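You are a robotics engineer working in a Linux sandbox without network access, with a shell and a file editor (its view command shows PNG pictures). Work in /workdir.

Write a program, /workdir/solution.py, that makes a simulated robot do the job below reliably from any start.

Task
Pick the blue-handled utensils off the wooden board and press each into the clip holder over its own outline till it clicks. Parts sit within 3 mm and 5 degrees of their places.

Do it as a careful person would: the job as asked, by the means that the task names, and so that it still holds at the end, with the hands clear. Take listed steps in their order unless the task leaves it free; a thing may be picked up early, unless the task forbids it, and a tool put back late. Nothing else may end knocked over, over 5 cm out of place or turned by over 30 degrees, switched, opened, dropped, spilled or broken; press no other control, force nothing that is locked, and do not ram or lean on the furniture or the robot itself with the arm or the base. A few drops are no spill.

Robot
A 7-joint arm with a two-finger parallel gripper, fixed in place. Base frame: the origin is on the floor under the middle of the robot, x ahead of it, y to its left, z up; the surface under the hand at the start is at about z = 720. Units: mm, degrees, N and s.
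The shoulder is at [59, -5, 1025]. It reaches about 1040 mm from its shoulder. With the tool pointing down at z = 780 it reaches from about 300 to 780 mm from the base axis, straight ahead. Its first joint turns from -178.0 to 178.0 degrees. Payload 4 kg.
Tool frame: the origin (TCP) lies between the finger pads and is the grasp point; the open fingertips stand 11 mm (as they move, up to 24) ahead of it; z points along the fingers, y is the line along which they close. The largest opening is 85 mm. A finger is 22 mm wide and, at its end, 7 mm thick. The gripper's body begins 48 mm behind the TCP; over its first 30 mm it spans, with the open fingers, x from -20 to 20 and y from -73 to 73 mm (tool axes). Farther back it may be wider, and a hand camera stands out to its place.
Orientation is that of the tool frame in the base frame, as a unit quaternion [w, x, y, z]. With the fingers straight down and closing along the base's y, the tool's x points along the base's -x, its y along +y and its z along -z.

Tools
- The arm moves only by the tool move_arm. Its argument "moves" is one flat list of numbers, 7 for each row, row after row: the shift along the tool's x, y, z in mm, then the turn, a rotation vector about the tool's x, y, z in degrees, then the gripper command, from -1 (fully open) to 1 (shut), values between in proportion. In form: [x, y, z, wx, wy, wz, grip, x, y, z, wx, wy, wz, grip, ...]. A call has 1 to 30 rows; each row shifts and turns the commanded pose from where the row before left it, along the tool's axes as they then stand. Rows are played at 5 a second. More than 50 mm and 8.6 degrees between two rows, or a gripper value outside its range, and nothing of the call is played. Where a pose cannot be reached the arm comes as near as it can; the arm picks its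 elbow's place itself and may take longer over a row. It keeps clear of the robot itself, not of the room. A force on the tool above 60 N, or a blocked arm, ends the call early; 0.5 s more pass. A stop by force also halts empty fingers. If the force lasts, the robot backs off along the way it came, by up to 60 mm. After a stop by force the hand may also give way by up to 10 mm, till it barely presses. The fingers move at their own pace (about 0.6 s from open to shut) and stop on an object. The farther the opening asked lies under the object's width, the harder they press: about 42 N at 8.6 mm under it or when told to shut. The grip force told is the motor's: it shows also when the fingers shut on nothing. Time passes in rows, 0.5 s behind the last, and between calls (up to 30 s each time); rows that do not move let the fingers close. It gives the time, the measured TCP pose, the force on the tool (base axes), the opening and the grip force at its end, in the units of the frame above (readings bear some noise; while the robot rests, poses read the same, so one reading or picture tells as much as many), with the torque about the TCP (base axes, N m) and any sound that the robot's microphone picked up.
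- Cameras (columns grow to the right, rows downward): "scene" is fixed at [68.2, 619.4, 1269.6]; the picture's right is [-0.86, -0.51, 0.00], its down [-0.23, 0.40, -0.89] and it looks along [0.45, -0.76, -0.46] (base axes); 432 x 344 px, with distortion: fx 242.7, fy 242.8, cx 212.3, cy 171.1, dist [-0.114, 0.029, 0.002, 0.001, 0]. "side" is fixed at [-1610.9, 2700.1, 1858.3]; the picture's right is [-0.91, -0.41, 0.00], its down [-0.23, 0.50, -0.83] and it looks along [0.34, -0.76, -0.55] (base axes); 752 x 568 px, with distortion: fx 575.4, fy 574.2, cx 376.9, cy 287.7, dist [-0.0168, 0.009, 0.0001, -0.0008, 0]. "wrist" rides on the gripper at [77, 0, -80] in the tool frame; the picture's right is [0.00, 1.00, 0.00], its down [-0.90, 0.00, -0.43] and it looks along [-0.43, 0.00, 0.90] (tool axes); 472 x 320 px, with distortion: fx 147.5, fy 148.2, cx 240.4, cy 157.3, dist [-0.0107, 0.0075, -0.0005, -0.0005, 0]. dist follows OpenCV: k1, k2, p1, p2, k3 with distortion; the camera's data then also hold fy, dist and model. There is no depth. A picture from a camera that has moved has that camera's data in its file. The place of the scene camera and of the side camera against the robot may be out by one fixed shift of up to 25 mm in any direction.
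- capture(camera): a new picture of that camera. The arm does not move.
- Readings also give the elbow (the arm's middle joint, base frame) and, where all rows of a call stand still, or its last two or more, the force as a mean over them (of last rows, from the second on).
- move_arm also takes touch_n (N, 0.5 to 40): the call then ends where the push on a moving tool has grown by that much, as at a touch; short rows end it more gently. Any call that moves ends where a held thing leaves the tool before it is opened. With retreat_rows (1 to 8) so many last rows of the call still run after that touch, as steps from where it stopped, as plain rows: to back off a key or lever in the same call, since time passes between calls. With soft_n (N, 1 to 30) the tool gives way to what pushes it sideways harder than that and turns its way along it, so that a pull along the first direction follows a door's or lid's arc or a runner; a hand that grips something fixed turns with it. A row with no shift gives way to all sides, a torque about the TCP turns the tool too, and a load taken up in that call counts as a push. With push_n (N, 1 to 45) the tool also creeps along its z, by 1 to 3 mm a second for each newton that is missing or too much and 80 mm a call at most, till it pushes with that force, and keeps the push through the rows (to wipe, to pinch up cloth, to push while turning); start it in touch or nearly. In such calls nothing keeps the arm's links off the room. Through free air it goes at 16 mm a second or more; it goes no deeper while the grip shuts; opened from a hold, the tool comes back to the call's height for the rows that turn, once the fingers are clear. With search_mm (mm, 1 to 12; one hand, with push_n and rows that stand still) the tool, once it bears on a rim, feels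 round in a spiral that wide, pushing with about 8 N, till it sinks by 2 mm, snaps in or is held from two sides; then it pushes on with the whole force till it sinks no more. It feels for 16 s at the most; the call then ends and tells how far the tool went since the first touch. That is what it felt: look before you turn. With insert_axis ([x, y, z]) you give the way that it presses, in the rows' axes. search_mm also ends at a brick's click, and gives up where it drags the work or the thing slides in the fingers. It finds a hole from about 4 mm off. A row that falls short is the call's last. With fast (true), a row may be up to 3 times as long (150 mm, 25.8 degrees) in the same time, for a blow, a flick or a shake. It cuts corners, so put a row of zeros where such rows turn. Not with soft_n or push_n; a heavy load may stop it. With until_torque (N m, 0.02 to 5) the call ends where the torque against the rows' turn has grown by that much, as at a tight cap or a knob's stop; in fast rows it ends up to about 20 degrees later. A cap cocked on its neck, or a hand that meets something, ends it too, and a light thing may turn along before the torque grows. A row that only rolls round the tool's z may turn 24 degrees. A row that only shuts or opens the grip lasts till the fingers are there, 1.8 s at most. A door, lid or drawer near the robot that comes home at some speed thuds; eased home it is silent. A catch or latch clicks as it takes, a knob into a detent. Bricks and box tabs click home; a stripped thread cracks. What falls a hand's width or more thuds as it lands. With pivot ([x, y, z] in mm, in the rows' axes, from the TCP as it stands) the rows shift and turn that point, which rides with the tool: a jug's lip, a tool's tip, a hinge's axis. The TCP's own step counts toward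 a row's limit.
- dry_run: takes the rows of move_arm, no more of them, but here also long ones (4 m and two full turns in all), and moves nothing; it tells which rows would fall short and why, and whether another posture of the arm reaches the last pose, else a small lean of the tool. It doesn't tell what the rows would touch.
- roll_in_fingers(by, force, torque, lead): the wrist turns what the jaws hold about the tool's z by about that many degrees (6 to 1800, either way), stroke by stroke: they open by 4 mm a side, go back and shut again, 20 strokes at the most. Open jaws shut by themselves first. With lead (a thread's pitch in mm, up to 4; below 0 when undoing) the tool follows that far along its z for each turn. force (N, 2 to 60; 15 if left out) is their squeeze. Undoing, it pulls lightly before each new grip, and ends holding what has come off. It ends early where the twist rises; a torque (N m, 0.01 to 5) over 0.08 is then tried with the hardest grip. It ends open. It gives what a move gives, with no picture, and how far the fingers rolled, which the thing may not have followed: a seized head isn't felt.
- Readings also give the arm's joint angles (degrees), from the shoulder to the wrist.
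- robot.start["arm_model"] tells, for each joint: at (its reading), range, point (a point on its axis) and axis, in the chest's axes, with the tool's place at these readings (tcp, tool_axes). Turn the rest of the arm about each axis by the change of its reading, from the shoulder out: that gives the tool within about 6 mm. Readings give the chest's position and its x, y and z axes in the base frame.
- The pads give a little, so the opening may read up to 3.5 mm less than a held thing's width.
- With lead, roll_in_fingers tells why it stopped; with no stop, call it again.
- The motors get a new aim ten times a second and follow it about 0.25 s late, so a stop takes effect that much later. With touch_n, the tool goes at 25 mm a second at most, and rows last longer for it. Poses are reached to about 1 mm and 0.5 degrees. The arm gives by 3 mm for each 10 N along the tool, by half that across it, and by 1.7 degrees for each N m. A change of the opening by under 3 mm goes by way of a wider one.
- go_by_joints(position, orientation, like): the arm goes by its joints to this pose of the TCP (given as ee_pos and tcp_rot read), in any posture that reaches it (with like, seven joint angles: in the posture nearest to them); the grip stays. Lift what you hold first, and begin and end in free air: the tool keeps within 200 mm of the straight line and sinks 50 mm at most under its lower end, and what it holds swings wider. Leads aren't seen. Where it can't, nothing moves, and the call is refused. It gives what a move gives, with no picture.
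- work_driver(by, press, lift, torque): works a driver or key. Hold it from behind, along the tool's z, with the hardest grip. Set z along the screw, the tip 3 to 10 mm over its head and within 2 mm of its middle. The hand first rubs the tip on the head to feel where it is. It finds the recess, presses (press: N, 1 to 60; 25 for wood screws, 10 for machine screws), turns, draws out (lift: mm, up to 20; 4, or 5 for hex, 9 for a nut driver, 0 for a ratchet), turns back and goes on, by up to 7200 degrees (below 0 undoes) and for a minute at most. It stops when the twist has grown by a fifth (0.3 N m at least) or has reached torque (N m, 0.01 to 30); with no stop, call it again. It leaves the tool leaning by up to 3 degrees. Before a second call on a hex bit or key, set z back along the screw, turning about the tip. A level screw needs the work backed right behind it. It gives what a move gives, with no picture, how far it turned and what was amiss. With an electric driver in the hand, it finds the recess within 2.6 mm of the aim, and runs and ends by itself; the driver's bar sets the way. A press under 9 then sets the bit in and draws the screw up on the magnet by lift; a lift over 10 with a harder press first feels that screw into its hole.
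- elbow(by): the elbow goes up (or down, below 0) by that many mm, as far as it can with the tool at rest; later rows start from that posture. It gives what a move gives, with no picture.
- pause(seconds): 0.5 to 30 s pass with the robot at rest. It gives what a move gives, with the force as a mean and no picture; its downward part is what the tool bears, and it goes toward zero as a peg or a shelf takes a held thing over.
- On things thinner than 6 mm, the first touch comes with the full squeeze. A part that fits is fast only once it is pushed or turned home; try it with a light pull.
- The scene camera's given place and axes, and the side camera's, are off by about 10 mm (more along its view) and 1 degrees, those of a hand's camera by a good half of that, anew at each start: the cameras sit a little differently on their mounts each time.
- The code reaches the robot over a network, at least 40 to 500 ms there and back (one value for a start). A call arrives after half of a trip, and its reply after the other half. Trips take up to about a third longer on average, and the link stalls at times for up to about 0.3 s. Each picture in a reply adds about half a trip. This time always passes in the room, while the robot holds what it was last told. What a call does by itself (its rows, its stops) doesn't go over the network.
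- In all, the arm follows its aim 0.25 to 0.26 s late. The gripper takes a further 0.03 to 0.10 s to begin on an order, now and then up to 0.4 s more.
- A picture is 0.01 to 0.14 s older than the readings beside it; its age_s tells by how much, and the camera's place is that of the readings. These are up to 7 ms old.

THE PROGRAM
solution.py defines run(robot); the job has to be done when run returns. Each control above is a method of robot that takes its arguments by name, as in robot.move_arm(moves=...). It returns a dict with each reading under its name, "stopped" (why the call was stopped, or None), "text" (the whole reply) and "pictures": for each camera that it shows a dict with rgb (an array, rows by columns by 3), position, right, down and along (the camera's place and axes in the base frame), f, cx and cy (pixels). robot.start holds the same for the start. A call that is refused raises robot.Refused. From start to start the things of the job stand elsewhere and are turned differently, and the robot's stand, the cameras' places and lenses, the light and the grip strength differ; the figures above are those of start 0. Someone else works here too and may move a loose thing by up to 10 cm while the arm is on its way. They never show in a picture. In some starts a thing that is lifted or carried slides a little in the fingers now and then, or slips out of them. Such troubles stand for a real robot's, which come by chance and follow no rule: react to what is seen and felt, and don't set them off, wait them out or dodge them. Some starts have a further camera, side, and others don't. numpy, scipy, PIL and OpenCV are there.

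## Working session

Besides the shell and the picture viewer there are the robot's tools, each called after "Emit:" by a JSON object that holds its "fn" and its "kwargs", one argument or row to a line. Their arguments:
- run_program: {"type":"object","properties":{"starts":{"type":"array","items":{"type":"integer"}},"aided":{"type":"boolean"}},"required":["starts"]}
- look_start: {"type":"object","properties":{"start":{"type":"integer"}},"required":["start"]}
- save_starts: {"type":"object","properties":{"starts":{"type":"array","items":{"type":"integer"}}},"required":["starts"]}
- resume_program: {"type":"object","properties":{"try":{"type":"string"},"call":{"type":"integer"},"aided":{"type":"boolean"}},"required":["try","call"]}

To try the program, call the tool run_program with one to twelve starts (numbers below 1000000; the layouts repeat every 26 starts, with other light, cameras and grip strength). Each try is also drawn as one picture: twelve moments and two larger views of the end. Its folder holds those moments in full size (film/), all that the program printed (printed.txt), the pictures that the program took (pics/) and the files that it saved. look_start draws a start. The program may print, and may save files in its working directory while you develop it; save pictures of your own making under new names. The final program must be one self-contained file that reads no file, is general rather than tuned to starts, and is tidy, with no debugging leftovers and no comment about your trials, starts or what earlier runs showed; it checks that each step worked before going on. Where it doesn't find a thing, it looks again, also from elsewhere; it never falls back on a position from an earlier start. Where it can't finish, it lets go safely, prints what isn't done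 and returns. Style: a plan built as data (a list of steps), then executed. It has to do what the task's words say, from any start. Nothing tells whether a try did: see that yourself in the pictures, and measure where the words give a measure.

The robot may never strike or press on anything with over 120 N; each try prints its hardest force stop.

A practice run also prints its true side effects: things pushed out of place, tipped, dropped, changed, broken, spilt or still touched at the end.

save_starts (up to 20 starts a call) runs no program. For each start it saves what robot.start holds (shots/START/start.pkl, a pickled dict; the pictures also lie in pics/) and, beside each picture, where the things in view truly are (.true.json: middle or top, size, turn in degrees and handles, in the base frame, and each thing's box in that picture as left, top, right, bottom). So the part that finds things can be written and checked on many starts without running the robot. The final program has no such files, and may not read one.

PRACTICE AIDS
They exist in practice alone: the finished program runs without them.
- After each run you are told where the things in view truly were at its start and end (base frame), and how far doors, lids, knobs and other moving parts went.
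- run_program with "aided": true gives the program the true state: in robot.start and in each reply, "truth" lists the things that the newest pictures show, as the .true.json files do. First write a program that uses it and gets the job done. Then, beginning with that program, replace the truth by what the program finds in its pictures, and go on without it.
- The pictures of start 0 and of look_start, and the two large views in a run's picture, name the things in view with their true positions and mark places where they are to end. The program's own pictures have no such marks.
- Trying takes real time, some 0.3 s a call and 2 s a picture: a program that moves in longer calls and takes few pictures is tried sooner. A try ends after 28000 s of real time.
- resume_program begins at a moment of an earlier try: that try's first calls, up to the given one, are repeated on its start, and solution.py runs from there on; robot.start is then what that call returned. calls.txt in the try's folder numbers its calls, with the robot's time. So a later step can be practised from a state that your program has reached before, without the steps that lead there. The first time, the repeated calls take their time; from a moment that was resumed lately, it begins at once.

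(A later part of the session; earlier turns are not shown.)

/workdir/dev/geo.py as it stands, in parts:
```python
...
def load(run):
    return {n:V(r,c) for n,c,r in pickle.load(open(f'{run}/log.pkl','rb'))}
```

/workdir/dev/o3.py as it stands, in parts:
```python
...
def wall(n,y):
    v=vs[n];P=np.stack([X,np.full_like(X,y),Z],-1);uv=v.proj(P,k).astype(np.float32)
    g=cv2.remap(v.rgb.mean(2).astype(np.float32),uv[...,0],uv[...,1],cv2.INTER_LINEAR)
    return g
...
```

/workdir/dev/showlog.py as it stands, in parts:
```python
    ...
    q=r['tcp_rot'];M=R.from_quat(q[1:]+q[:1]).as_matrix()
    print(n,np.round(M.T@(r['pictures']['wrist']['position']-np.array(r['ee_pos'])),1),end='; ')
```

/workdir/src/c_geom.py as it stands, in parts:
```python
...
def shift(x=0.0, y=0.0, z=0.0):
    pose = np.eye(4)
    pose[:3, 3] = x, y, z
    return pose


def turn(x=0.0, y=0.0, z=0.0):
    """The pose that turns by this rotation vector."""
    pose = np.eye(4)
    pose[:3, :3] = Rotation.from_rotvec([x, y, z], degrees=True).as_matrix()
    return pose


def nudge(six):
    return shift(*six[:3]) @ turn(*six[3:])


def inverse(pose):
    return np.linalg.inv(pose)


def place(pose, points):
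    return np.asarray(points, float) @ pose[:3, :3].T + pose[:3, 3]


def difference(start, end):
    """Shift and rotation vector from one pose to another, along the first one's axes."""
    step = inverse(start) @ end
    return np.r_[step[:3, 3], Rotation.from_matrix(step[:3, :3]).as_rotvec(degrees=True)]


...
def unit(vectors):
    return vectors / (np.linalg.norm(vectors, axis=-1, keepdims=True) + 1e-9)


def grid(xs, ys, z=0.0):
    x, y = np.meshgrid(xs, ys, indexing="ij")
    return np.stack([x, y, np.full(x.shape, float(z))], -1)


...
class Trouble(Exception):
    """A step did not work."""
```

```bash
cd /workdir; cat > src/b_const.py <<'EOF'

# ---------------------------------------------------------------- sizes of the things

FULL_OPENING = 85.0
HANDLE = np.array([52.0, 11.0, 8.5])        # half length, width and height
HANDLE_ROUNDING = 4.0
PLATE = np.array([130.0, 155.0])            # half sizes of the holder's plate
PLATE_THICKNESS = 8.0
BOARD_THICKNESS = 12.0
PLATE_HEIGHT = 740.0                        # first guess: counter, board and plate
SLOTS = [(-60.0, 60.5 * index, 23.5) for index in range(-2, 3)]     # seated handles, holder frame
POCKET_HEIGHT = 28.0


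def box(xs, half_width, half_height):
    return np.array(list(product(xs, (-half_width, half_width), (-half_height, half_height))), float)


def spindle(profile):
    """Points of a round body along x, from pairs of x and radius."""
    angles = np.radians(np.arange(0, 360, 22.5))
    return np.array([(x, r * np.cos(a), r * np.sin(a)) for x, r in profile for a in angles])


def ball():
    tilts = np.radians(np.arange(-90, 91, 22.5))
    return spindle(zip(np.sin(tilts), np.cos(tilts)))


HEADS = {
    "meat mallet": box((128, 156), 22, 14),
    "lemon reamer": spindle([(71, 4), (75, 17), (84, 20.5), (100, 19), (115, 13.5), (126, 7), (132, 1)]),
    "whisk": spindle([(62, 4), (100, 11), (125, 17), (148, 20), (164, 16.5), (173, 9), (176, 2)]),
    "basting brush": box((100, 157), 19, 4),
    "portion scoop": 24 * ball()[ball()[:, 2] < 1e-6] + (124, 0, 3),
}
NECKS = {kind: box((HANDLE[0], head[:, 0].min()), 3.5, 2) for kind, head in HEADS.items()}
HANDLE_POINTS = np.unique(np.round(np.vstack([
    signs * (HANDLE - HANDLE_ROUNDING + HANDLE_ROUNDING * np.abs(ball()))
    for signs in product((-1, 1), repeat=3)]), 3), axis=0)

EOF
cat > src/e_view.py <<'EOF'

# ---------------------------------------------------------------- pictures

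class View:
    """One picture with its camera; mount corrects the camera's given place."""

    def __init__(self, picture, mount=None, on_hand=True):
        self.given = shift(*picture["position"])
        axes = np.transpose([picture["right"], picture["down"], picture["along"]])
        self.given[:3, :3] = Rotation.from_matrix(axes).as_matrix()
        self.mount = np.eye(4) if mount is None else mount
        self.focal = np.array([picture["f"], picture.get("fy", picture["f"])])
        self.centre = np.array([picture["cx"], picture["cy"]])
        self.dist = np.array(picture.get("dist", np.zeros(5)), float)
        self.rgb = gaussian_filter(np.asarray(picture["rgb"], np.float32), (0.6, 0.6, 0))
        height, width = self.rgb.shape[:2]
        self.size = np.array([width, height])
        self.last_free_row = self.centre[1] + 0.12 * self.focal[1] if on_hand else height  # fingers below

    @property
    def pose(self):
        return self.given @ self.mount

    def project(self, points, mount=None):
        pose = self.pose if mount is None else self.given @ mount
        local = (points - pose[:3, 3]) @ pose[:3, :3]
        x, y = np.moveaxis(np.clip(local[..., :2] / np.maximum(local[..., 2:], 1), -2.2, 2.2), -1, 0)
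        k1, k2, p1, p2, k3 = self.dist
        r2 = x * x + y * y
        radial = 1 + r2 * (k1 + r2 * (k2 + r2 * k3))
        return self.centre + self.focal * np.stack([x * radial + 2 * p1 * x * y + p2 * (r2 + 2 * x * x),
                                                    y * radial + 2 * p2 * x * y + p1 * (r2 + 2 * y * y)], -1)

    def on_level(self, pixels, height):
        """Where the pixels' rays meet a level plane."""
        rays = cv2.undistortPoints(((pixels - self.centre) / self.focal)[:, None], np.eye(3), self.dist)[:, 0]
        rays = np.c_[rays, np.ones(len(rays))] @ self.pose[:3, :3].T
        return self.pose[:3, 3] + rays * (height - self.pose[2, 3]) / np.minimum(rays[:, 2:], -0.05)

    def shows(self, pixels, margin=3):
        return ((pixels > margin) & (pixels < self.size - 1 - margin)).all(-1)

    def shows_freely(self, pixels):
        return self.shows(pixels) & (pixels[..., 1] < self.last_free_row)

    def colours(self, pixels, order=1):
        where = [pixels[..., 1], pixels[..., 0]]
        return np.stack([map_coordinates(self.rgb[..., channel], where, order=order, mode="nearest")
                         for channel in range(3)], -1)

    def edges(self, pixels, normals, weights, reach):
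        """The steepest fall of a weighted colour sum along each normal: place, steepness, both sides' colours."""
        offsets = np.arange(-reach - 0.5, reach + 0.6, 0.5)
        profile = self.colours(pixels[:, None] + offsets[:, None] * normals[:, None], order=3) @ weights
        fall = -np.gradient(profile, 0.5, axis=1)
        rows, best = np.arange(len(pixels)), fall[:, 1:-1].argmax(1) + 1
        before, peak, after = fall[rows, best - 1], fall[rows, best], fall[rows, best + 1]
        fine = np.clip(0.25 * (after - before) / np.maximum(2 * peak - before - after, 1e-6), -0.5, 0.5)
        found = pixels + (offsets[best] + fine)[:, None] * normals
        peak = np.where(self.shows(found) & (peak >= before) & (peak >= after), peak, 0)
        return found, peak, self.colours(found - 2.5 * normals), self.colours(found + 2.5 * normals)


def is_blue(rgb):
    return rgb[..., 2] - rgb[..., :2].max(-1) > 0.27 * rgb[..., 2] + 5


def is_wood(rgb):
    red, green, blue = np.moveaxis(rgb, -1, 0)
    return (red - blue > 0.27 * red + 4) & (green > 0.55 * red) & (green < 0.95 * red)


def rim(points, flat, spacing):
    """Evenly spaced points round the convex hull of the points' flat images, with the flat outward normals."""
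    hull = cv2.convexHull(flat.astype(np.float32), returnPoints=False)[:, 0]
    hull = np.r_[hull, hull[0]]
    sides = np.diff(flat[hull], axis=0)
    run = np.r_[0, np.cumsum(np.linalg.norm(sides, axis=1))]
    stations = np.arange(spacing / 2, run[-1], spacing)
    normals = unit(sides[np.searchsorted(run, stations) - 1]) @ [[0, -1], [1, 0]]
    return np.transpose([np.interp(stations, run, values) for values in points[hull].T]), normals


def silhouette(view, pose, points, spacing=2.0):
    """Points of a convex body on its outline in a view, with their pixels and outward normals there."""
    points, normals = rim(points, view.project(place(pose, points)), spacing)
    return points, view.project(place(pose, points)), normals


def plan_view(views, frame, points, test):
    """Share of the views in which each point passes a test on its colour; NaN where none shows it."""
    passed, seen = np.zeros(points.shape[:-1]), np.zeros(points.shape[:-1])
    for view in views:
        pixels = view.project(place(frame, points))
        shown = view.shows_freely(pixels)
        passed += shown * test(view.colours(pixels))
        seen += shown
    return np.where(seen > 0, passed / np.maximum(seen, 1), np.nan)

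EOF
cat > src/f_holder.py <<'EOF'

# ---------------------------------------------------------------- finding the holder

def spot_holder(view):
    """Rough pose of the holder and a score: a plate on wood, with blue outlines on one half."""
    cell, size = 8.0, 61
    axis = np.arange(-1200, 1200, cell)
    pixels = view.project(grid(axis, axis, PLATE_HEIGHT))
    rgb, shown = view.colours(pixels), view.shows(pixels)
    wood, blue = (np.float32(test(rgb) & shown) for test in (is_wood, is_blue))
    offsets = (np.arange(size) - size // 2) * cell
    best_score, best_pose = -1.0, None
    for angle in range(0, 360, 4):
        x, y, _ = np.moveaxis(place(turn(z=-angle), grid(offsets, offsets)), -1, 0)
        plate = (np.abs(x) < PLATE[0]) & (np.abs(y) < PLATE[1])
        around = ~plate & (x > -PLATE[0]) & (x < PLATE[0] + 50) & (np.abs(y) < PLATE[1] + 50)
        outlines = plate & (x > 10) & (x < 100)
        pockets = plate & (x < -10)

        def share(mask, zone):
            return cv2.filter2D(mask, -1, np.float32(zone / zone.sum()), borderType=cv2.BORDER_CONSTANT)

        blue_share = share(blue, outlines)
        score = (share(wood, around) - 2 * share(wood, plate)
                 + np.minimum(blue_share - share(blue, pockets) / 2, 0.2)) * np.minimum(blue_share * 10, 1)
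        row, column = np.unravel_index(score.argmax(), score.shape)
        if score[row, column] > best_score:
            best_score, best_pose = score[row, column], shift(axis[row], axis[column], PLATE_HEIGHT) @ turn(z=angle)
    return best_pose, best_score


def plate_edges(view, holder, reach):
    """Points on the plate's rim, with the places and normals of the edges that the view shows there."""
    corners = box((-PLATE[0], PLATE[0]), PLATE[1], 0)
    points, outward = rim(corners, corners[:, :2], 6.0)
    outward = np.c_[outward, np.zeros(len(points))]
    pixels = view.project(place(holder, points))
    along = view.project(place(holder, points + np.cross([0, 0, 1], outward))) - pixels
    normals = unit(along) @ [[0, 1], [-1, 0]]
    found, steepness, inside, outside = view.edges(pixels, normals, np.array([0, 0, 1.0]), reach)
    side_hidden = ((place(inverse(holder), view.pose[:3, 3]) - points) * outward).sum(1) < 10
    good = (side_hidden & (steepness > 5) & view.shows(pixels) & is_wood(outside) & ~is_wood(inside)
            & (inside.sum(1) > outside.sum(1)))
    return points[good], found[good], normals[good]


def fit_holder(views, holder, mount, free_mount):
    """Fit the holder's pose, and the camera's mount if it is free, to the plate's edges in the views."""
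    def unpack(values):
        return holder @ shift(*values[:3]) @ turn(z=values[3]), mount @ nudge(values[4:])

    stiffness = np.r_[0.002, 0.002, 0.01, 0.002, [0.03] * 3, [0.3] * 3]
    if not free_mount:
        stiffness[[2, 4, 5, 6, 7, 8, 9]] = 1000
    values = np.zeros(10)
    for reach in (16, 10, 5, 3, 2):
        pose, fitted_mount = unpack(values)
        for view in views:
            view.mount = fitted_mount
        edges = [plate_edges(view, pose, reach) for view in views]

        def misses(values):
            pose, fitted_mount = unpack(values)
            return np.concatenate([((view.project(place(pose, points), fitted_mount) - found) * normals).sum(1)
                                   for view, (points, found, normals) in zip(views, edges)])

        values = least_squares(lambda v: np.r_[misses(v), v * stiffness], values,
                               loss="soft_l1", f_scale=0.3, x_scale="jac").x
    pose, fitted_mount = unpack(values)
    for view in views:
        view.mount = fitted_mount
    fitting = np.concatenate([points for points, _, _ in edges])[np.abs(misses(values)) < 0.8]
    if min((np.abs(fitting[:, axis]) > PLATE[axis] - 0.1).sum() for axis in (0, 1)) < 12 * len(views):
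        raise Trouble("the holder's plate does not show clearly")
    return pose, fitted_mount


def read_outlines(views, holder):
    """The slot of each kind of utensil, from the shapes that are printed on the plate."""
    xs, ys = np.arange(62.0, 182), np.arange(-27.0, 28)
    costs = np.zeros((len(HEADS), len(SLOTS)))
    for column, (x, y, _) in enumerate(SLOTS):
        blue = np.nan_to_num(plan_view(views, holder @ shift(x, y), grid(xs, ys), is_blue)) > 0.4
        width = (np.abs(ys) * blue).max(1)
        for row, (kind, head) in enumerate(HEADS.items()):
            outline = rim(head, head[:, :2], 0.5)[0]
            outline = outline[outline[:, 1] > 0]
            outline = outline[np.argsort(outline[:, 0])]
            expected = np.interp(xs, outline[:, 0], outline[:, 1], left=3.5, right=0)
            costs[row, column] = np.abs(width - expected).mean()
    rows, columns = linear_sum_assignment(costs)
    if costs[rows, columns].mean() > 4:
        raise Trouble("the outlines on the holder do not show clearly")
    return {kind: shift(*SLOTS[column]) for kind, column in zip(HEADS, columns)}


def find_board(views, holder):
    """Pose of the middle of the board's top face, and its half sizes."""
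    cell = 1.5
    xs, ys = np.arange(-400, 400, cell), np.arange(-700, 700, cell)
    frame = holder @ shift(z=-PLATE_THICKNESS)
    points = grid(xs, ys)
    wood = np.nan_to_num(plan_view(views, frame, points, is_wood)) > 0.6
    wood = cv2.morphologyEx(np.uint8(wood), cv2.MORPH_OPEN, np.ones((7, 7), np.uint8)) > 0
    plate = (np.abs(points[..., :2]) < PLATE + 5).all(-1)
    _, labels = cv2.connectedComponents(np.uint8(wood | plate))
    wood &= labels == labels[plate][0]
    if wood.sum() * cell ** 2 < 4 * PLATE.prod():
        raise Trouble("the board does not show clearly")
    spots = points[wood]
    angle = (cv2.minAreaRect(np.float32(spots[:, :2]))[2] + 45) % 90 - 45
    spots = place(turn(z=-angle), spots)
    limits = []
    for values in spots[:, :2].T:
        counts, bins = np.histogram(values, np.arange(values.min() - cell / 2, values.max() + cell, cell))
        wide = np.flatnonzero(counts * cell > 60)
        limits.append((bins[wide[0]], bins[wide[-1] + 1]))
    return frame @ turn(z=angle) @ shift(*np.mean(limits, axis=1)), np.ptp(limits, axis=1) / 2


def find_walls(views, board, half):
    """Poses at the foot of the dark walls that end the counter beside the board; x points into the wall."""
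    walls = []
    for side in (-1, 1):
        frame = board @ turn(z=90 * side) @ shift(half[1], 0, -BOARD_THICKNESS)
        xs = np.arange(5.0, 220)
        light = plan_view(views, frame, grid(xs, np.arange(-half[0], half[0], 5)), lambda rgb: rgb.mean(-1))
        profile = np.ma.median(np.ma.masked_invalid(light), axis=1).filled(np.nan)
        known = np.isfinite(profile)
        profile = np.log(np.interp(xs, xs[known], profile[known]) + 5) if known.any() else np.zeros(len(xs))
        falls = [np.median(profile[max(0, i - 25):i]) - np.median(profile[i:i + 60]) for i in range(15, 160)]
        index = 15 + int(np.argmax(falls))
        if max(falls) > 0.3:
            near = np.arange(max(3, index - 25), index + 25)
            walls.append(frame @ shift(xs[near[np.argmax(profile[near - 3] - profile[near + 3])]]))
    return walls

EOF
cat > dev/off.py <<'EOF'
import glob,pickle,time,json,sys,os
exec(''.join(open(f).read() for f in sorted(glob.glob('src/*.py'))))
np.set_printoptions(suppress=True,precision=1,linewidth=200)
RUNS=sorted(glob.glob('runs/00[89]_start*'),key=lambda s:int(s.split('start')[1]))
def getlog(run):
    log,T=pickle.load(open(run+'/log.pkl','rb')); return dict(log),T
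def true_holder(T):
    h=T['utensil clip holder']; return shift(h['centre'][0],h['centre'][1],740)@turn(z=h['yaw']+90)
EOF
cat > dev/t1.py <<'EOF'
exec(open('dev/off.py').read())
for s in range(26):
    d=pickle.load(open(f'shots/{s}/start.pkl','rb')); T={}
    for f in glob.glob(f'shots/{s}/pics/*.true.json'):
        for t in json.load(open(f))['things']: T[t['name']]=t
    m=T['blue-handled meat mallet']
    H=true_holder(T) if 'utensil clip holder' in T else (shift(m['centre'][0],m['centre'][1]+208,740) if s!=3 else shift(625,-5,740))
    t=time.time(); out=[]
    for cam in ('wrist','scene'):
        p,sc=spot_holder(View(d['pictures'][cam],on_hand=cam=='wrist')); out+= [cam,difference(H,p)[[0,1,5]],round(float(sc),2)]
    print(s,*out,round(time.time()-t,1))
EOF
python3 dev/t1.py
```

```text
0 wrist [-1. -1.  0.] 0.88 scene [-25.  23.   0.] 0.96 9.6
1 wrist [-9. -3.  0.] 0.86 scene [15. -3.  0.] 0.95 9.9
2 wrist [15.  1.  0.] 1.04 scene [-25. -15.   0.] 1.05 13.4
3 wrist [-1.  5.  0.] 0.88 scene [ 7. 13.  0.] 1.1 12.6
4 wrist [15. 11.  0.] 0.72 scene [-1.  3.  0.] 1.09 13.7
5 wrist [-7. -3.  0.] 0.82 scene [1. 5. 0.] 0.58 14.3
6 wrist [-3.  1.  0.] 0.98 scene [21. 25.  0.] 1.03 12.5
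7 wrist [-1.  3.  0.] 0.72 scene [ 7. 11.  0.] 0.76 11.6
8 wrist [7. 7. 0.] 1.01 scene [-17.  15.   0.] 1.05 9.5
9 wrist [-7. -7.  0.] 1.08 scene [-7. 17.  0.] 0.98 9.5
10 wrist [-11.  -3.   0.] 0.88 scene [-51.  29.   0.] 0.93 10.7
11 wrist [-17.   7.   0.] 0.95 scene [-17.   7.   0.] 1.08 11.8
12 wrist [-9.  7.  0.] 0.79 scene [ 7. 15.  0.] 0.97 9.6
13 wrist [ 9.2 -2.1  1. ] 0.86 scene [-13.4  -2.1   1. ] 1.0 10.9
14 wrist [13. -9.  0.] 0.95 scene [13. 23.  0.] 1.11 10.6
15 wrist [-11.   1.   0.] 0.84 scene [ 69. -31.   0.] 0.93 10.5
16 wrist [-3. -1.  0.] 0.88 scene [ 45. -25.   0.] 0.95 9.8
17 wrist [5. 3. 0.] 1.02 scene [-19.  19.   0.] 0.89 9.8
18 wrist [-1. -1.  0.] 0.61 scene [-17.  -1.   0.] 1.0 10.1
19 wrist [ 5. -7.  0.] 0.89 scene [-3. -7.  0.] 1.02 10.6
20 wrist [-3. -1.  0.] 0.86 scene [ 13. -17.   0.] 0.96 11.4
21 wrist [-3. 19.  0.] 0.56 scene [-19.  11.   0.] 1.06 11.8
22 wrist [-9. -1.  0.] 0.92 scene [  7. -33.   0.] 1.01 12.1
23 wrist [-3.  1.  0.] 0.86 scene [-43.   9.  -4.] 0.94 11.8
24 wrist [-11.   1.   0.] 0.93 scene [-19.  -7.   0.] 1.04 11.9
25 wrist [13.  1.  0.] 0.9 scene [-3.  9.  0.] 1.0 12.2
```

```bash
cd /workdir; ls; ls src dev runs; wc -l src/*; cat src/a_head.py src/b_const.py src/c_geom.py src/d_arm.py
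```

```text
dev
pics
runs
shots
solution.py
src
start0
tmp
dev:
base.py
c1.py
collect.py
e1.py
e2.py
e3.py
e4.py
geo.py
k1.py
kin.py
mont.py
o1.py
o2.py
o3.py
off.py
showlog.py
t1.py

runs:
003_start16
004_start2
005_start2
006_start11
007_start11
008_start0
008_start13
008_start4
009_start1
009_start10
009_start14
009_start15
009_start3
009_start5
009_start7
009_start8
009_start9

src:
a_head.py
b_const.py
c_geom.py
d_arm.py
e_view.py
f_holder.py
   15 src/a_head.py
   41 src/b_const.py
   76 src/c_geom.py
  133 src/d_arm.py
   99 src/e_view.py
  137 src/f_holder.py
  501 total
"""Pick up the blue-handled utensils and click each into the clip over its own outline.

Lengths are in mm, angles in degrees, forces in N. A pose is a 4 x 4 matrix.
Utensil frame: origin in the middle of the handle, x toward the head, z up.
Holder frame: origin in the middle of the plate's top face, x toward the outlines' heads, z up.
"""
from dataclasses import dataclass, field
from itertools import product

import cv2
import numpy as np
from scipy.ndimage import gaussian_filter, map_coordinates
from scipy.optimize import least_squares, linear_sum_assignment
from scipy.spatial.transform import Rotation


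# ---------------------------------------------------------------- sizes of the things

FULL_OPENING = 85.0
HANDLE = np.array([52.0, 11.0, 8.5])        # half length, width and height
HANDLE_ROUNDING = 4.0
PLATE = np.array([130.0, 155.0])            # half sizes of the holder's plate
PLATE_THICKNESS = 8.0
BOARD_THICKNESS = 12.0
PLATE_HEIGHT = 740.0                        # first guess: counter, board and plate
SLOTS = [(-60.0, 60.5 * index, 23.5) for index in range(-2, 3)]     # seated handles, holder frame
POCKET_HEIGHT = 28.0


def box(xs, half_width, half_height):
    return np.array(list(product(xs, (-half_width, half_width), (-half_height, half_height))), float)


def spindle(profile):
    """Points of a round body along x, from pairs of x and radius."""
    angles = np.radians(np.arange(0, 360, 22.5))
    return np.array([(x, r * np.cos(a), r * np.sin(a)) for x, r in profile for a in angles])


def ball():
    tilts = np.radians(np.arange(-90, 91, 22.5))
    return spindle(zip(np.sin(tilts), np.cos(tilts)))


HEADS = {
    "meat mallet": box((128, 156), 22, 14),
    "lemon reamer": spindle([(71, 4), (75, 17), (84, 20.5), (100, 19), (115, 13.5), (126, 7), (132, 1)]),
    "whisk": spindle([(62, 4), (100, 11), (125, 17), (148, 20), (164, 16.5), (173, 9), (176, 2)]),
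    "basting brush": box((100, 157), 19, 4),
    "portion scoop": 24 * ball()[ball()[:, 2] < 1e-6] + (124, 0, 3),
}
NECKS = {kind: box((HANDLE[0], head[:, 0].min()), 3.5, 2) for kind, head in HEADS.items()}
HANDLE_POINTS = np.unique(np.round(np.vstack([
    signs * (HANDLE - HANDLE_ROUNDING + HANDLE_ROUNDING * np.abs(ball()))
    for signs in product((-1, 1), repeat=3)]), 3), axis=0)


# ---------------------------------------------------------------- geometry

def shift(x=0.0, y=0.0, z=0.0):
    pose = np.eye(4)
    pose[:3, 3] = x, y, z
    return pose


def turn(x=0.0, y=0.0, z=0.0):
    """The pose that turns by this rotation vector."""
    pose = np.eye(4)
    pose[:3, :3] = Rotation.from_rotvec([x, y, z], degrees=True).as_matrix()
    return pose


def nudge(six):
    return shift(*six[:3]) @ turn(*six[3:])


def inverse(pose):
    return np.linalg.inv(pose)


def place(pose, points):
    return np.asarray(points, float) @ pose[:3, :3].T + pose[:3, 3]


def difference(start, end):
    """Shift and rotation vector from one pose to another, along the first one's axes."""
    step = inverse(start) @ end
    return np.r_[step[:3, 3], Rotation.from_matrix(step[:3, :3]).as_rotvec(degrees=True)]


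def moved_to(pose, point):
    pose = pose.copy()
    pose[:3, 3] = point
    return pose


def raised(pose, height):
    """The same pose, lifted to this height if it is lower."""
    return shift(z=max(0.0, height - pose[2, 3])) @ pose


def bearing(vector):
    return np.degrees(np.arctan2(vector[1], vector[0]))


def heading(pose):
    return bearing(pose[:3, 0])


def levelled(pose):
    return shift(*pose[:3, 3]) @ turn(z=heading(pose))


def wrap(angle):
    return (angle + 180) % 360 - 180


def unit(vectors):
    return vectors / (np.linalg.norm(vectors, axis=-1, keepdims=True) + 1e-9)


def grid(xs, ys, z=0.0):
    x, y = np.meshgrid(xs, ys, indexing="ij")
    return np.stack([x, y, np.full(x.shape, float(z))], -1)


FINGERS_DOWN = turn(x=180)


class Trouble(Exception):
    """A step did not work."""


# ---------------------------------------------------------------- the arm

class Chain:
    """The arm's kinematics, from the model that the robot gives."""

    def __init__(self, start):
        model = start["arm_model"]
        chest, axes = np.array(start["chest position"]), np.array(start["chest axes"])
        self.zero = np.array(model["at"])
        self.limits = np.array(model["range"])
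        self.points = np.array(model["point"]) @ axes + chest
        self.axes = unit(np.array(model["axis"]) @ axes)
        self.tool = shift(*(np.array(model["tcp"]) @ axes + chest))
        self.tool[:3, :3] = Rotation.from_matrix((np.array(model["tool_axes"]) @ axes).T).as_matrix()

    def forward(self, joints):
        """The tool's pose and its Jacobian."""
        turns = Rotation.from_rotvec(self.axes * (joints - self.zero)[:, None], degrees=True).as_matrix()
        pose, points, axes = np.eye(4), [], []
        for point, axis, rotation in zip(self.points, self.axes, turns):
            points.append(place(pose, point))
            axes.append(pose[:3, :3] @ axis)
            link = shift(*(point - rotation @ point))
            link[:3, :3] = rotation
            pose = pose @ link
        pose = pose @ self.tool
        return pose, np.vstack([np.cross(axes, pose[:3, 3] - points).T, 300 * np.transpose(axes)])

    def posture(self, pose):
        """Joint angles that reach the pose with the elbow upright and slightly bent, or None."""
        azimuth = bearing(pose[:3, 3])
        joints = np.array([azimuth, 45, 0, 80, 0, 55, wrap(heading(pose) - azimuth)])
        free = [0, 1, 3, 4, 5, 6]
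        for _ in range(30):
            now, jacobian = self.forward(joints)
            error = np.r_[pose[:3, 3] - now[:3, 3],
                          300 * Rotation.from_matrix(pose[:3, :3] @ now[:3, :3].T).as_rotvec()]
            if np.linalg.norm(error) < 0.5:
                inside = (joints > self.limits[:, 0] + 6) & (joints < self.limits[:, 1] - 6)
                return joints if inside[[0, 1, 3, 5]].all() and joints[3] > 25 else None
            jacobian = jacobian[:, free]
            step = np.linalg.solve(jacobian.T @ jacobian + 100 * np.eye(6), jacobian.T @ error)
            joints[free] += np.degrees(step * min(1, 0.5 / np.abs(step).max()))
        return None


class Arm:
    """Moves the tool to poses in the base frame and keeps track of the commanded pose."""

    def __init__(self, robot):
        self.robot = robot
        self.chain = Chain(robot.start)
        self.reply = robot.start
        self.aim = self.pose
        self.opening = FULL_OPENING
        self.heard = ""

    @property
    def pose(self):
        w, x, y, z = self.reply["tcp_rot"]
        pose = shift(*self.reply["ee_pos"])
        pose[:3, :3] = Rotation.from_quat([x, y, z, w]).as_matrix()
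        return pose

    @property
    def joints(self):
        return np.array(self.reply["joint angles"])

    @property
    def width(self):
        return self.reply["gripper_width"]

    @property
    def force(self):
        return np.array(self.reply.get("mean force", self.reply["contact_force"]))

    def reaches(self, pose):
        return self.chain.posture(pose) is not None

    def note(self, reply):
        self.reply = reply
        self.heard += " " + str(reply.get("heard", ""))
        return not reply["stopped"] and "out of reach" not in reply["text"]

    def play(self, rows, **options):
        """Play rows of six numbers; False where they were cut short."""
        grip = 1 - 2 * self.opening / FULL_OPENING
        for first in range(0, len(rows), 30):
            moves = [float(value) for row in rows[first:first + 30] for value in (*row, grip)]
            if not self.note(self.robot.move_arm(moves=moves, **options)):
                self.aim = self.pose
                return False
        return True

    def try_move(self, *poses, step=45.0, rest=1, **options):
        """Go through the poses in straight lines; False where the arm stopped on the way."""
        rows = []
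        for pose in poses:
            change = difference(self.aim, pose)
            count = int(max(np.linalg.norm(change[:3]) / step, np.linalg.norm(change[3:]) / 8)) + 1
            start = self.aim
            for index in range(1, count + 1):
                following = start @ nudge(change * index / count)
                rows.append(difference(self.aim, following))
                self.aim = following
        return self.play(rows + [np.zeros(6)] * rest, **options)

    def move(self, *poses, **options):
        if not self.try_move(*poses, **options):
            raise Trouble(f"the arm stopped on its way ({self.reply['stopped'] or 'out of reach'})")

    def grip(self, opening):
        self.opening = opening
        self.play([np.zeros(6)])

    def swing_to(self, pose):
        """Go by the joints, into the posture with the elbow upright."""
        joints = self.chain.posture(pose)
        if joints is None:
            raise Trouble("a pose is out of reach")
        x, y, z, w = Rotation.from_matrix(pose[:3, :3]).as_quat().tolist()
        self.note(self.robot.go_by_joints(position=pose[:3, 3].tolist(), orientation=[w, x, y, z],
                                          like=joints.tolist()))
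        self.aim = self.pose

    def turn_needed(self, pose):
        """The turn about the vertical to this pose, the way round that the last joint allows."""
        wound = self.joints[6] + wrap(heading(self.aim) - bearing(self.aim[:3, 3]) - self.joints[6])
        shortest = wrap(heading(pose) - heading(self.aim))
        arrival = wound + shortest - wrap(bearing(pose[:3, 3]) - bearing(self.aim[:3, 3]))
        return shortest - 360 * np.sign(arrival) if abs(arrival) > 192 else shortest
```

```bash
cd /workdir; cat src/e_view.py src/f_holder.py; cat dev/off.py; cat dev/t1.py; cat dev/mont.py
```

```text
# ---------------------------------------------------------------- pictures

class View:
    """One picture with its camera; mount corrects the camera's given place."""

    def __init__(self, picture, mount=None, on_hand=True):
        self.given = shift(*picture["position"])
        axes = np.transpose([picture["right"], picture["down"], picture["along"]])
        self.given[:3, :3] = Rotation.from_matrix(axes).as_matrix()
        self.mount = np.eye(4) if mount is None else mount
        self.focal = np.array([picture["f"], picture.get("fy", picture["f"])])
        self.centre = np.array([picture["cx"], picture["cy"]])
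        self.dist = np.array(picture.get("dist", np.zeros(5)), float)
        self.rgb = gaussian_filter(np.asarray(picture["rgb"], np.float32), (0.6, 0.6, 0))
        height, width = self.rgb.shape[:2]
        self.size = np.array([width, height])
        self.last_free_row = self.centre[1] + 0.12 * self.focal[1] if on_hand else height  # fingers below

    @property
    def pose(self):
        return self.given @ self.mount

    def project(self, points, mount=None):
        pose = self.pose if mount is None else self.given @ mount
        local = (points - pose[:3, 3]) @ pose[:3, :3]
        x, y = np.moveaxis(np.clip(local[..., :2] / np.maximum(local[..., 2:], 1), -2.2, 2.2), -1, 0)
        k1, k2, p1, p2, k3 = self.dist
        r2 = x * x + y * y
        radial = 1 + r2 * (k1 + r2 * (k2 + r2 * k3))
        return self.centre + self.focal * np.stack([x * radial + 2 * p1 * x * y + p2 * (r2 + 2 * x * x),
                                                    y * radial + 2 * p2 * x * y + p1 * (r2 + 2 * y * y)], -1)

    def on_level(self, pixels, height):
        """Where the pixels' rays meet a level plane."""
        rays = cv2.undistortPoints(((pixels - self.centre) / self.focal)[:, None], np.eye(3), self.dist)[:, 0]
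        rays = np.c_[rays, np.ones(len(rays))] @ self.pose[:3, :3].T
        return self.pose[:3, 3] + rays * (height - self.pose[2, 3]) / np.minimum(rays[:, 2:], -0.05)

    def shows(self, pixels, margin=3):
        return ((pixels > margin) & (pixels < self.size - 1 - margin)).all(-1)

    def shows_freely(self, pixels):
        return self.shows(pixels) & (pixels[..., 1] < self.last_free_row)

    def colours(self, pixels, order=1):
        where = [pixels[..., 1], pixels[..., 0]]
        return np.stack([map_coordinates(self.rgb[..., channel], where, order=order, mode="nearest")
                         for channel in range(3)], -1)

    def edges(self, pixels, normals, weights, reach):
        """The steepest fall of a weighted colour sum along each normal: place, steepness, both sides' colours."""
        offsets = np.arange(-reach - 0.5, reach + 0.6, 0.5)
        profile = self.colours(pixels[:, None] + offsets[:, None] * normals[:, None], order=3) @ weights
        fall = -np.gradient(profile, 0.5, axis=1)
        rows, best = np.arange(len(pixels)), fall[:, 1:-1].argmax(1) + 1
        before, peak, after = fall[rows, best - 1], fall[rows, best], fall[rows, best + 1]
        fine = np.clip(0.25 * (after - before) / np.maximum(2 * peak - before - after, 1e-6), -0.5, 0.5)
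        found = pixels + (offsets[best] + fine)[:, None] * normals
        peak = np.where(self.shows(found) & (peak >= before) & (peak >= after), peak, 0)
        return found, peak, self.colours(found - 2.5 * normals), self.colours(found + 2.5 * normals)


def is_blue(rgb):
    return rgb[..., 2] - rgb[..., :2].max(-1) > 0.27 * rgb[..., 2] + 5


def is_wood(rgb):
    red, green, blue = np.moveaxis(rgb, -1, 0)
    return (red - blue > 0.27 * red + 4) & (green > 0.55 * red) & (green < 0.95 * red)


def rim(points, flat, spacing):
    """Evenly spaced points round the convex hull of the points' flat images, with the flat outward normals."""
    hull = cv2.convexHull(flat.astype(np.float32), returnPoints=False)[:, 0]
    hull = np.r_[hull, hull[0]]
    sides = np.diff(flat[hull], axis=0)
    run = np.r_[0, np.cumsum(np.linalg.norm(sides, axis=1))]
    stations = np.arange(spacing / 2, run[-1], spacing)
    normals = unit(sides[np.searchsorted(run, stations) - 1]) @ [[0, -1], [1, 0]]
    return np.transpose([np.interp(stations, run, values) for values in points[hull].T]), normals


def silhouette(view, pose, points, spacing=2.0):
    """Points of a convex body on its outline in a view, with their pixels and outward normals there."""
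    points, normals = rim(points, view.project(place(pose, points)), spacing)
    return points, view.project(place(pose, points)), normals


def plan_view(views, frame, points, test):
    """Share of the views in which each point passes a test on its colour; NaN where none shows it."""
    passed, seen = np.zeros(points.shape[:-1]), np.zeros(points.shape[:-1])
    for view in views:
        pixels = view.project(place(frame, points))
        shown = view.shows_freely(pixels)
        passed += shown * test(view.colours(pixels))
        seen += shown
    return np.where(seen > 0, passed / np.maximum(seen, 1), np.nan)


# ---------------------------------------------------------------- finding the holder

def spot_holder(view):
    """Rough pose of the holder and a score: a plate on wood, with blue outlines on one half."""
    cell, size = 8.0, 61
    axis = np.arange(-1200, 1200, cell)
    pixels = view.project(grid(axis, axis, PLATE_HEIGHT))
    rgb, shown = view.colours(pixels), view.shows(pixels)
    wood, blue = (np.float32(test(rgb) & shown) for test in (is_wood, is_blue))
    offsets = (np.arange(size) - size // 2) * cell
    best_score, best_pose = -1.0, None
    for angle in range(0, 360, 4):
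        x, y, _ = np.moveaxis(place(turn(z=-angle), grid(offsets, offsets)), -1, 0)
        plate = (np.abs(x) < PLATE[0]) & (np.abs(y) < PLATE[1])
        around = ~plate & (x > -PLATE[0]) & (x < PLATE[0] + 50) & (np.abs(y) < PLATE[1] + 50)
        outlines = plate & (x > 10) & (x < 100)
        pockets = plate & (x < -10)

        def share(mask, zone):
            return cv2.filter2D(mask, -1, np.float32(zone / zone.sum()), borderType=cv2.BORDER_CONSTANT)

        blue_share = share(blue, outlines)
        score = (share(wood, around) - 2 * share(wood, plate)
                 + np.minimum(blue_share - share(blue, pockets) / 2, 0.2)) * np.minimum(blue_share * 10, 1)
        row, column = np.unravel_index(score.argmax(), score.shape)
        if score[row, column] > best_score:
            best_score, best_pose = score[row, column], shift(axis[row], axis[column], PLATE_HEIGHT) @ turn(z=angle)
    return best_pose, best_score


def plate_edges(view, holder, reach):
    """Points on the plate's rim, with the places and normals of the edges that the view shows there."""
    corners = box((-PLATE[0], PLATE[0]), PLATE[1], 0)
    points, outward = rim(corners, corners[:, :2], 6.0)
    outward = np.c_[outward, np.zeros(len(points))]
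    pixels = view.project(place(holder, points))
    along = view.project(place(holder, points + np.cross([0, 0, 1], outward))) - pixels
    normals = unit(along) @ [[0, 1], [-1, 0]]
    found, steepness, inside, outside = view.edges(pixels, normals, np.array([0, 0, 1.0]), reach)
    side_hidden = ((place(inverse(holder), view.pose[:3, 3]) - points) * outward).sum(1) < 10
    good = (side_hidden & (steepness > 5) & view.shows(pixels) & is_wood(outside) & ~is_wood(inside)
            & (inside.sum(1) > outside.sum(1)))
    return points[good], found[good], normals[good]


def fit_holder(views, holder, mount, free_mount):
    """Fit the holder's pose, and the camera's mount if it is free, to the plate's edges in the views."""
    def unpack(values):
        return holder @ shift(*values[:3]) @ turn(z=values[3]), mount @ nudge(values[4:])

    stiffness = np.r_[0.002, 0.002, 0.01, 0.002, [0.03] * 3, [0.3] * 3]
    if not free_mount:
        stiffness[[2, 4, 5, 6, 7, 8, 9]] = 1000
    values = np.zeros(10)
    for reach in (16, 10, 5, 3, 2):
        pose, fitted_mount = unpack(values)
        for view in views:
            view.mount = fitted_mount
        edges = [plate_edges(view, pose, reach) for view in views]

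        def misses(values):
            pose, fitted_mount = unpack(values)
            return np.concatenate([((view.project(place(pose, points), fitted_mount) - found) * normals).sum(1)
                                   for view, (points, found, normals) in zip(views, edges)])

        values = least_squares(lambda v: np.r_[misses(v), v * stiffness], values,
                               loss="soft_l1", f_scale=0.3, x_scale="jac").x
    pose, fitted_mount = unpack(values)
    for view in views:
        view.mount = fitted_mount
    fitting = np.concatenate([points for points, _, _ in edges])[np.abs(misses(values)) < 0.8]
    if min((np.abs(fitting[:, axis]) > PLATE[axis] - 0.1).sum() for axis in (0, 1)) < 12 * len(views):
        raise Trouble("the holder's plate does not show clearly")
    return pose, fitted_mount


def read_outlines(views, holder):
    """The slot of each kind of utensil, from the shapes that are printed on the plate."""
    xs, ys = np.arange(62.0, 182), np.arange(-27.0, 28)
    costs = np.zeros((len(HEADS), len(SLOTS)))
    for column, (x, y, _) in enumerate(SLOTS):
        blue = np.nan_to_num(plan_view(views, holder @ shift(x, y), grid(xs, ys), is_blue)) > 0.4
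        width = (np.abs(ys) * blue).max(1)
        for row, (kind, head) in enumerate(HEADS.items()):
            outline = rim(head, head[:, :2], 0.5)[0]
            outline = outline[outline[:, 1] > 0]
            outline = outline[np.argsort(outline[:, 0])]
            expected = np.interp(xs, outline[:, 0], outline[:, 1], left=3.5, right=0)
            costs[row, column] = np.abs(width - expected).mean()
    rows, columns = linear_sum_assignment(costs)
    if costs[rows, columns].mean() > 4:
        raise Trouble("the outlines on the holder do not show clearly")
    return {kind: shift(*SLOTS[column]) for kind, column in zip(HEADS, columns)}


def find_board(views, holder):
    """Pose of the middle of the board's top face, and its half sizes."""
    cell = 1.5
    xs, ys = np.arange(-400, 400, cell), np.arange(-700, 700, cell)
    frame = holder @ shift(z=-PLATE_THICKNESS)
    points = grid(xs, ys)
    wood = np.nan_to_num(plan_view(views, frame, points, is_wood)) > 0.6
    wood = cv2.morphologyEx(np.uint8(wood), cv2.MORPH_OPEN, np.ones((7, 7), np.uint8)) > 0
    plate = (np.abs(points[..., :2]) < PLATE + 5).all(-1)
    _, labels = cv2.connectedComponents(np.uint8(wood | plate))
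    wood &= labels == labels[plate][0]
    if wood.sum() * cell ** 2 < 4 * PLATE.prod():
        raise Trouble("the board does not show clearly")
    spots = points[wood]
    angle = (cv2.minAreaRect(np.float32(spots[:, :2]))[2] + 45) % 90 - 45
    spots = place(turn(z=-angle), spots)
    limits = []
    for values in spots[:, :2].T:
        counts, bins = np.histogram(values, np.arange(values.min() - cell / 2, values.max() + cell, cell))
        wide = np.flatnonzero(counts * cell > 60)
        limits.append((bins[wide[0]], bins[wide[-1] + 1]))
    return frame @ turn(z=angle) @ shift(*np.mean(limits, axis=1)), np.ptp(limits, axis=1) / 2


def find_walls(views, board, half):
    """Poses at the foot of the dark walls that end the counter beside the board; x points into the wall."""
    walls = []
    for side in (-1, 1):
        frame = board @ turn(z=90 * side) @ shift(half[1], 0, -BOARD_THICKNESS)
        xs = np.arange(5.0, 220)
        light = plan_view(views, frame, grid(xs, np.arange(-half[0], half[0], 5)), lambda rgb: rgb.mean(-1))
        profile = np.ma.median(np.ma.masked_invalid(light), axis=1).filled(np.nan)
        known = np.isfinite(profile)
        profile = np.log(np.interp(xs, xs[known], profile[known]) + 5) if known.any() else np.zeros(len(xs))
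        falls = [np.median(profile[max(0, i - 25):i]) - np.median(profile[i:i + 60]) for i in range(15, 160)]
        index = 15 + int(np.argmax(falls))
        if max(falls) > 0.3:
            near = np.arange(max(3, index - 25), index + 25)
            walls.append(frame @ shift(xs[near[np.argmax(profile[near - 3] - profile[near + 3])]]))
    return walls

import glob,pickle,time,json,sys,os
exec(''.join(open(f).read() for f in sorted(glob.glob('src/*.py'))))
np.set_printoptions(suppress=True,precision=1,linewidth=200)
RUNS=sorted(glob.glob('runs/00[89]_start*'),key=lambda s:int(s.split('start')[1]))
def getlog(run):
    log,T=pickle.load(open(run+'/log.pkl','rb')); return dict(log),T
def true_holder(T):
    h=T['utensil clip holder']; return shift(h['centre'][0],h['centre'][1],740)@turn(z=h['yaw']+90)
exec(open('dev/off.py').read())
for s in range(26):
    d=pickle.load(open(f'shots/{s}/start.pkl','rb')); T={}
    for f in glob.glob(f'shots/{s}/pics/*.true.json'):
        for t in json.load(open(f))['things']: T[t['name']]=t
    m=T['blue-handled meat mallet']
    H=true_holder(T) if 'utensil clip holder' in T else (shift(m['centre'][0],m['centre'][1]+208,740) if s!=3 else shift(625,-5,740))
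    t=time.time(); out=[]
    for cam in ('wrist','scene'):
        p,sc=spot_holder(View(d['pictures'][cam],on_hand=cam=='wrist')); out+= [cam,difference(H,p)[[0,1,5]],round(float(sc),2)]
    print(s,*out,round(time.time()-t,1))
import sys,cv2,numpy as np
out,sc,nc=sys.argv[1],float(sys.argv[2]),int(sys.argv[3])
ims=[]
for f in sys.argv[4:]:
    im=cv2.resize(cv2.imread(f),None,fx=sc,fy=sc,interpolation=cv2.INTER_CUBIC if sc>1 else cv2.INTER_AREA)
    cv2.putText(im,f.split('/')[-1],(3,14),0,0.5,(0,255,255),1); ims.append(im)
H=max(i.shape[0] for i in ims);W=max(i.shape[1] for i in ims)
ims=[cv2.copyMakeBorder(i,0,H-i.shape[0],0,W-i.shape[1],0) for i in ims]
while len(ims)%nc: ims.append(ims[0]*0)
cv2.imwrite(out,np.vstack([np.hstack(ims[i:i+nc]) for i in range(0,len(ims),nc)]))
```

```bash
cd /workdir; cat dev/collect.py
```

```text
import pickle
FULL_OPENING=85.0
def run(robot):
    a=Arm(robot); log=[('start',dict(robot.start))]
    T={t['name']:t for t in robot.start['truth']}
    def snap(n):
        r=robot.capture(camera='wrist'); log.append((n,{**a.reply,**r}))
        for t in r.get('truth',[]): T[t['name']]=t
    def turn_to(pose):
        d=a.turn_needed(pose); n=int(abs(d)/60)+1
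        s=a.aim; return [moved_to(turn(z=d*i/n)@s, s[:3,3]+(pose[:3,3]-s[:3,3])*i/n) for i in range(1,n)]+[pose]
    try:
        m=T['blue-handled meat mallet']
        if 'utensil clip holder' not in T:
            a.swing_to(shift(550,0,1000)@FINGERS_DOWN); snap('x'); a.move(a.aim)
            for t in a.reply.get('truth',[]): T[t['name']]=t
        h=T['utensil clip holder']; H=shift(h['centre'][0],h['centre'][1],740)@turn(z=h['yaw']+90)
        a.swing_to(H@shift(-30,0,200)@FINGERS_DOWN); a.move(a.aim); snap('c0')
        for i,p in enumerate([shift(-40,-20,130)@turn(z=60)@turn(y=15),shift(-30,40,120)@turn(x=-28),shift(-30,-40,120)@turn(x=25),shift(-40,20,130)@turn(z=-60)@turn(y=15),shift(0,0,110)]):
            a.move(H@p@FINGERS_DOWN); snap(f'c{i+1}')
        for i,v in enumerate((-220,180,400)):
            p=H@shift(0,v,190)@FINGERS_DOWN
            while not a.reaches(p): p=shift(*(-10*unit(p[:3,3]*[1,1,0])))@p
            a.move(p); snap(f's{i}')
        for n,t in list(T.items()):
            if not n.startswith('blue'): continue
            U=shift(t['centre'][0],t['centre'][1],741)@turn(z=t['yaw']+90)@shift(52-t['size'][1]/2)
            for j,side in enumerate((-45,45)):
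                p=U@shift(25,side,125)@FINGERS_DOWN
                l=inverse(H)@p; l[1,3]=max(l[1,3],-270+ (j if l[1,0]>0 else 1-j)*0); p=H@l
                if j==1 and np.linalg.norm(p[:3,3]-a.aim[:3,3])<50: p=shift(*(H[:3,1]*80))@a.aim
                while not a.reaches(p): p=shift(*(-10*unit(p[:3,3]*[1,1,0])))@p
                if abs(a.turn_needed(p))>25:
                    def mid(q):
                        l=inverse(H)@q; l[:3,3]=np.clip(l[:3,3],[-150,-150,120],[0,300,200]); return H@l
                    a.move(mid(a.aim)); a.move(*turn_to(mid(p)))
                a.move(p); snap(f"u_{n.split()[-1]}_{j}")
    finally:
        for n,r in log:
            if n=='start': r['pictures']={k:dict(v) for k,v in r['pictures'].items() if k!='side'}
        pickle.dump((log,T),open('log.pkl','wb'))
```

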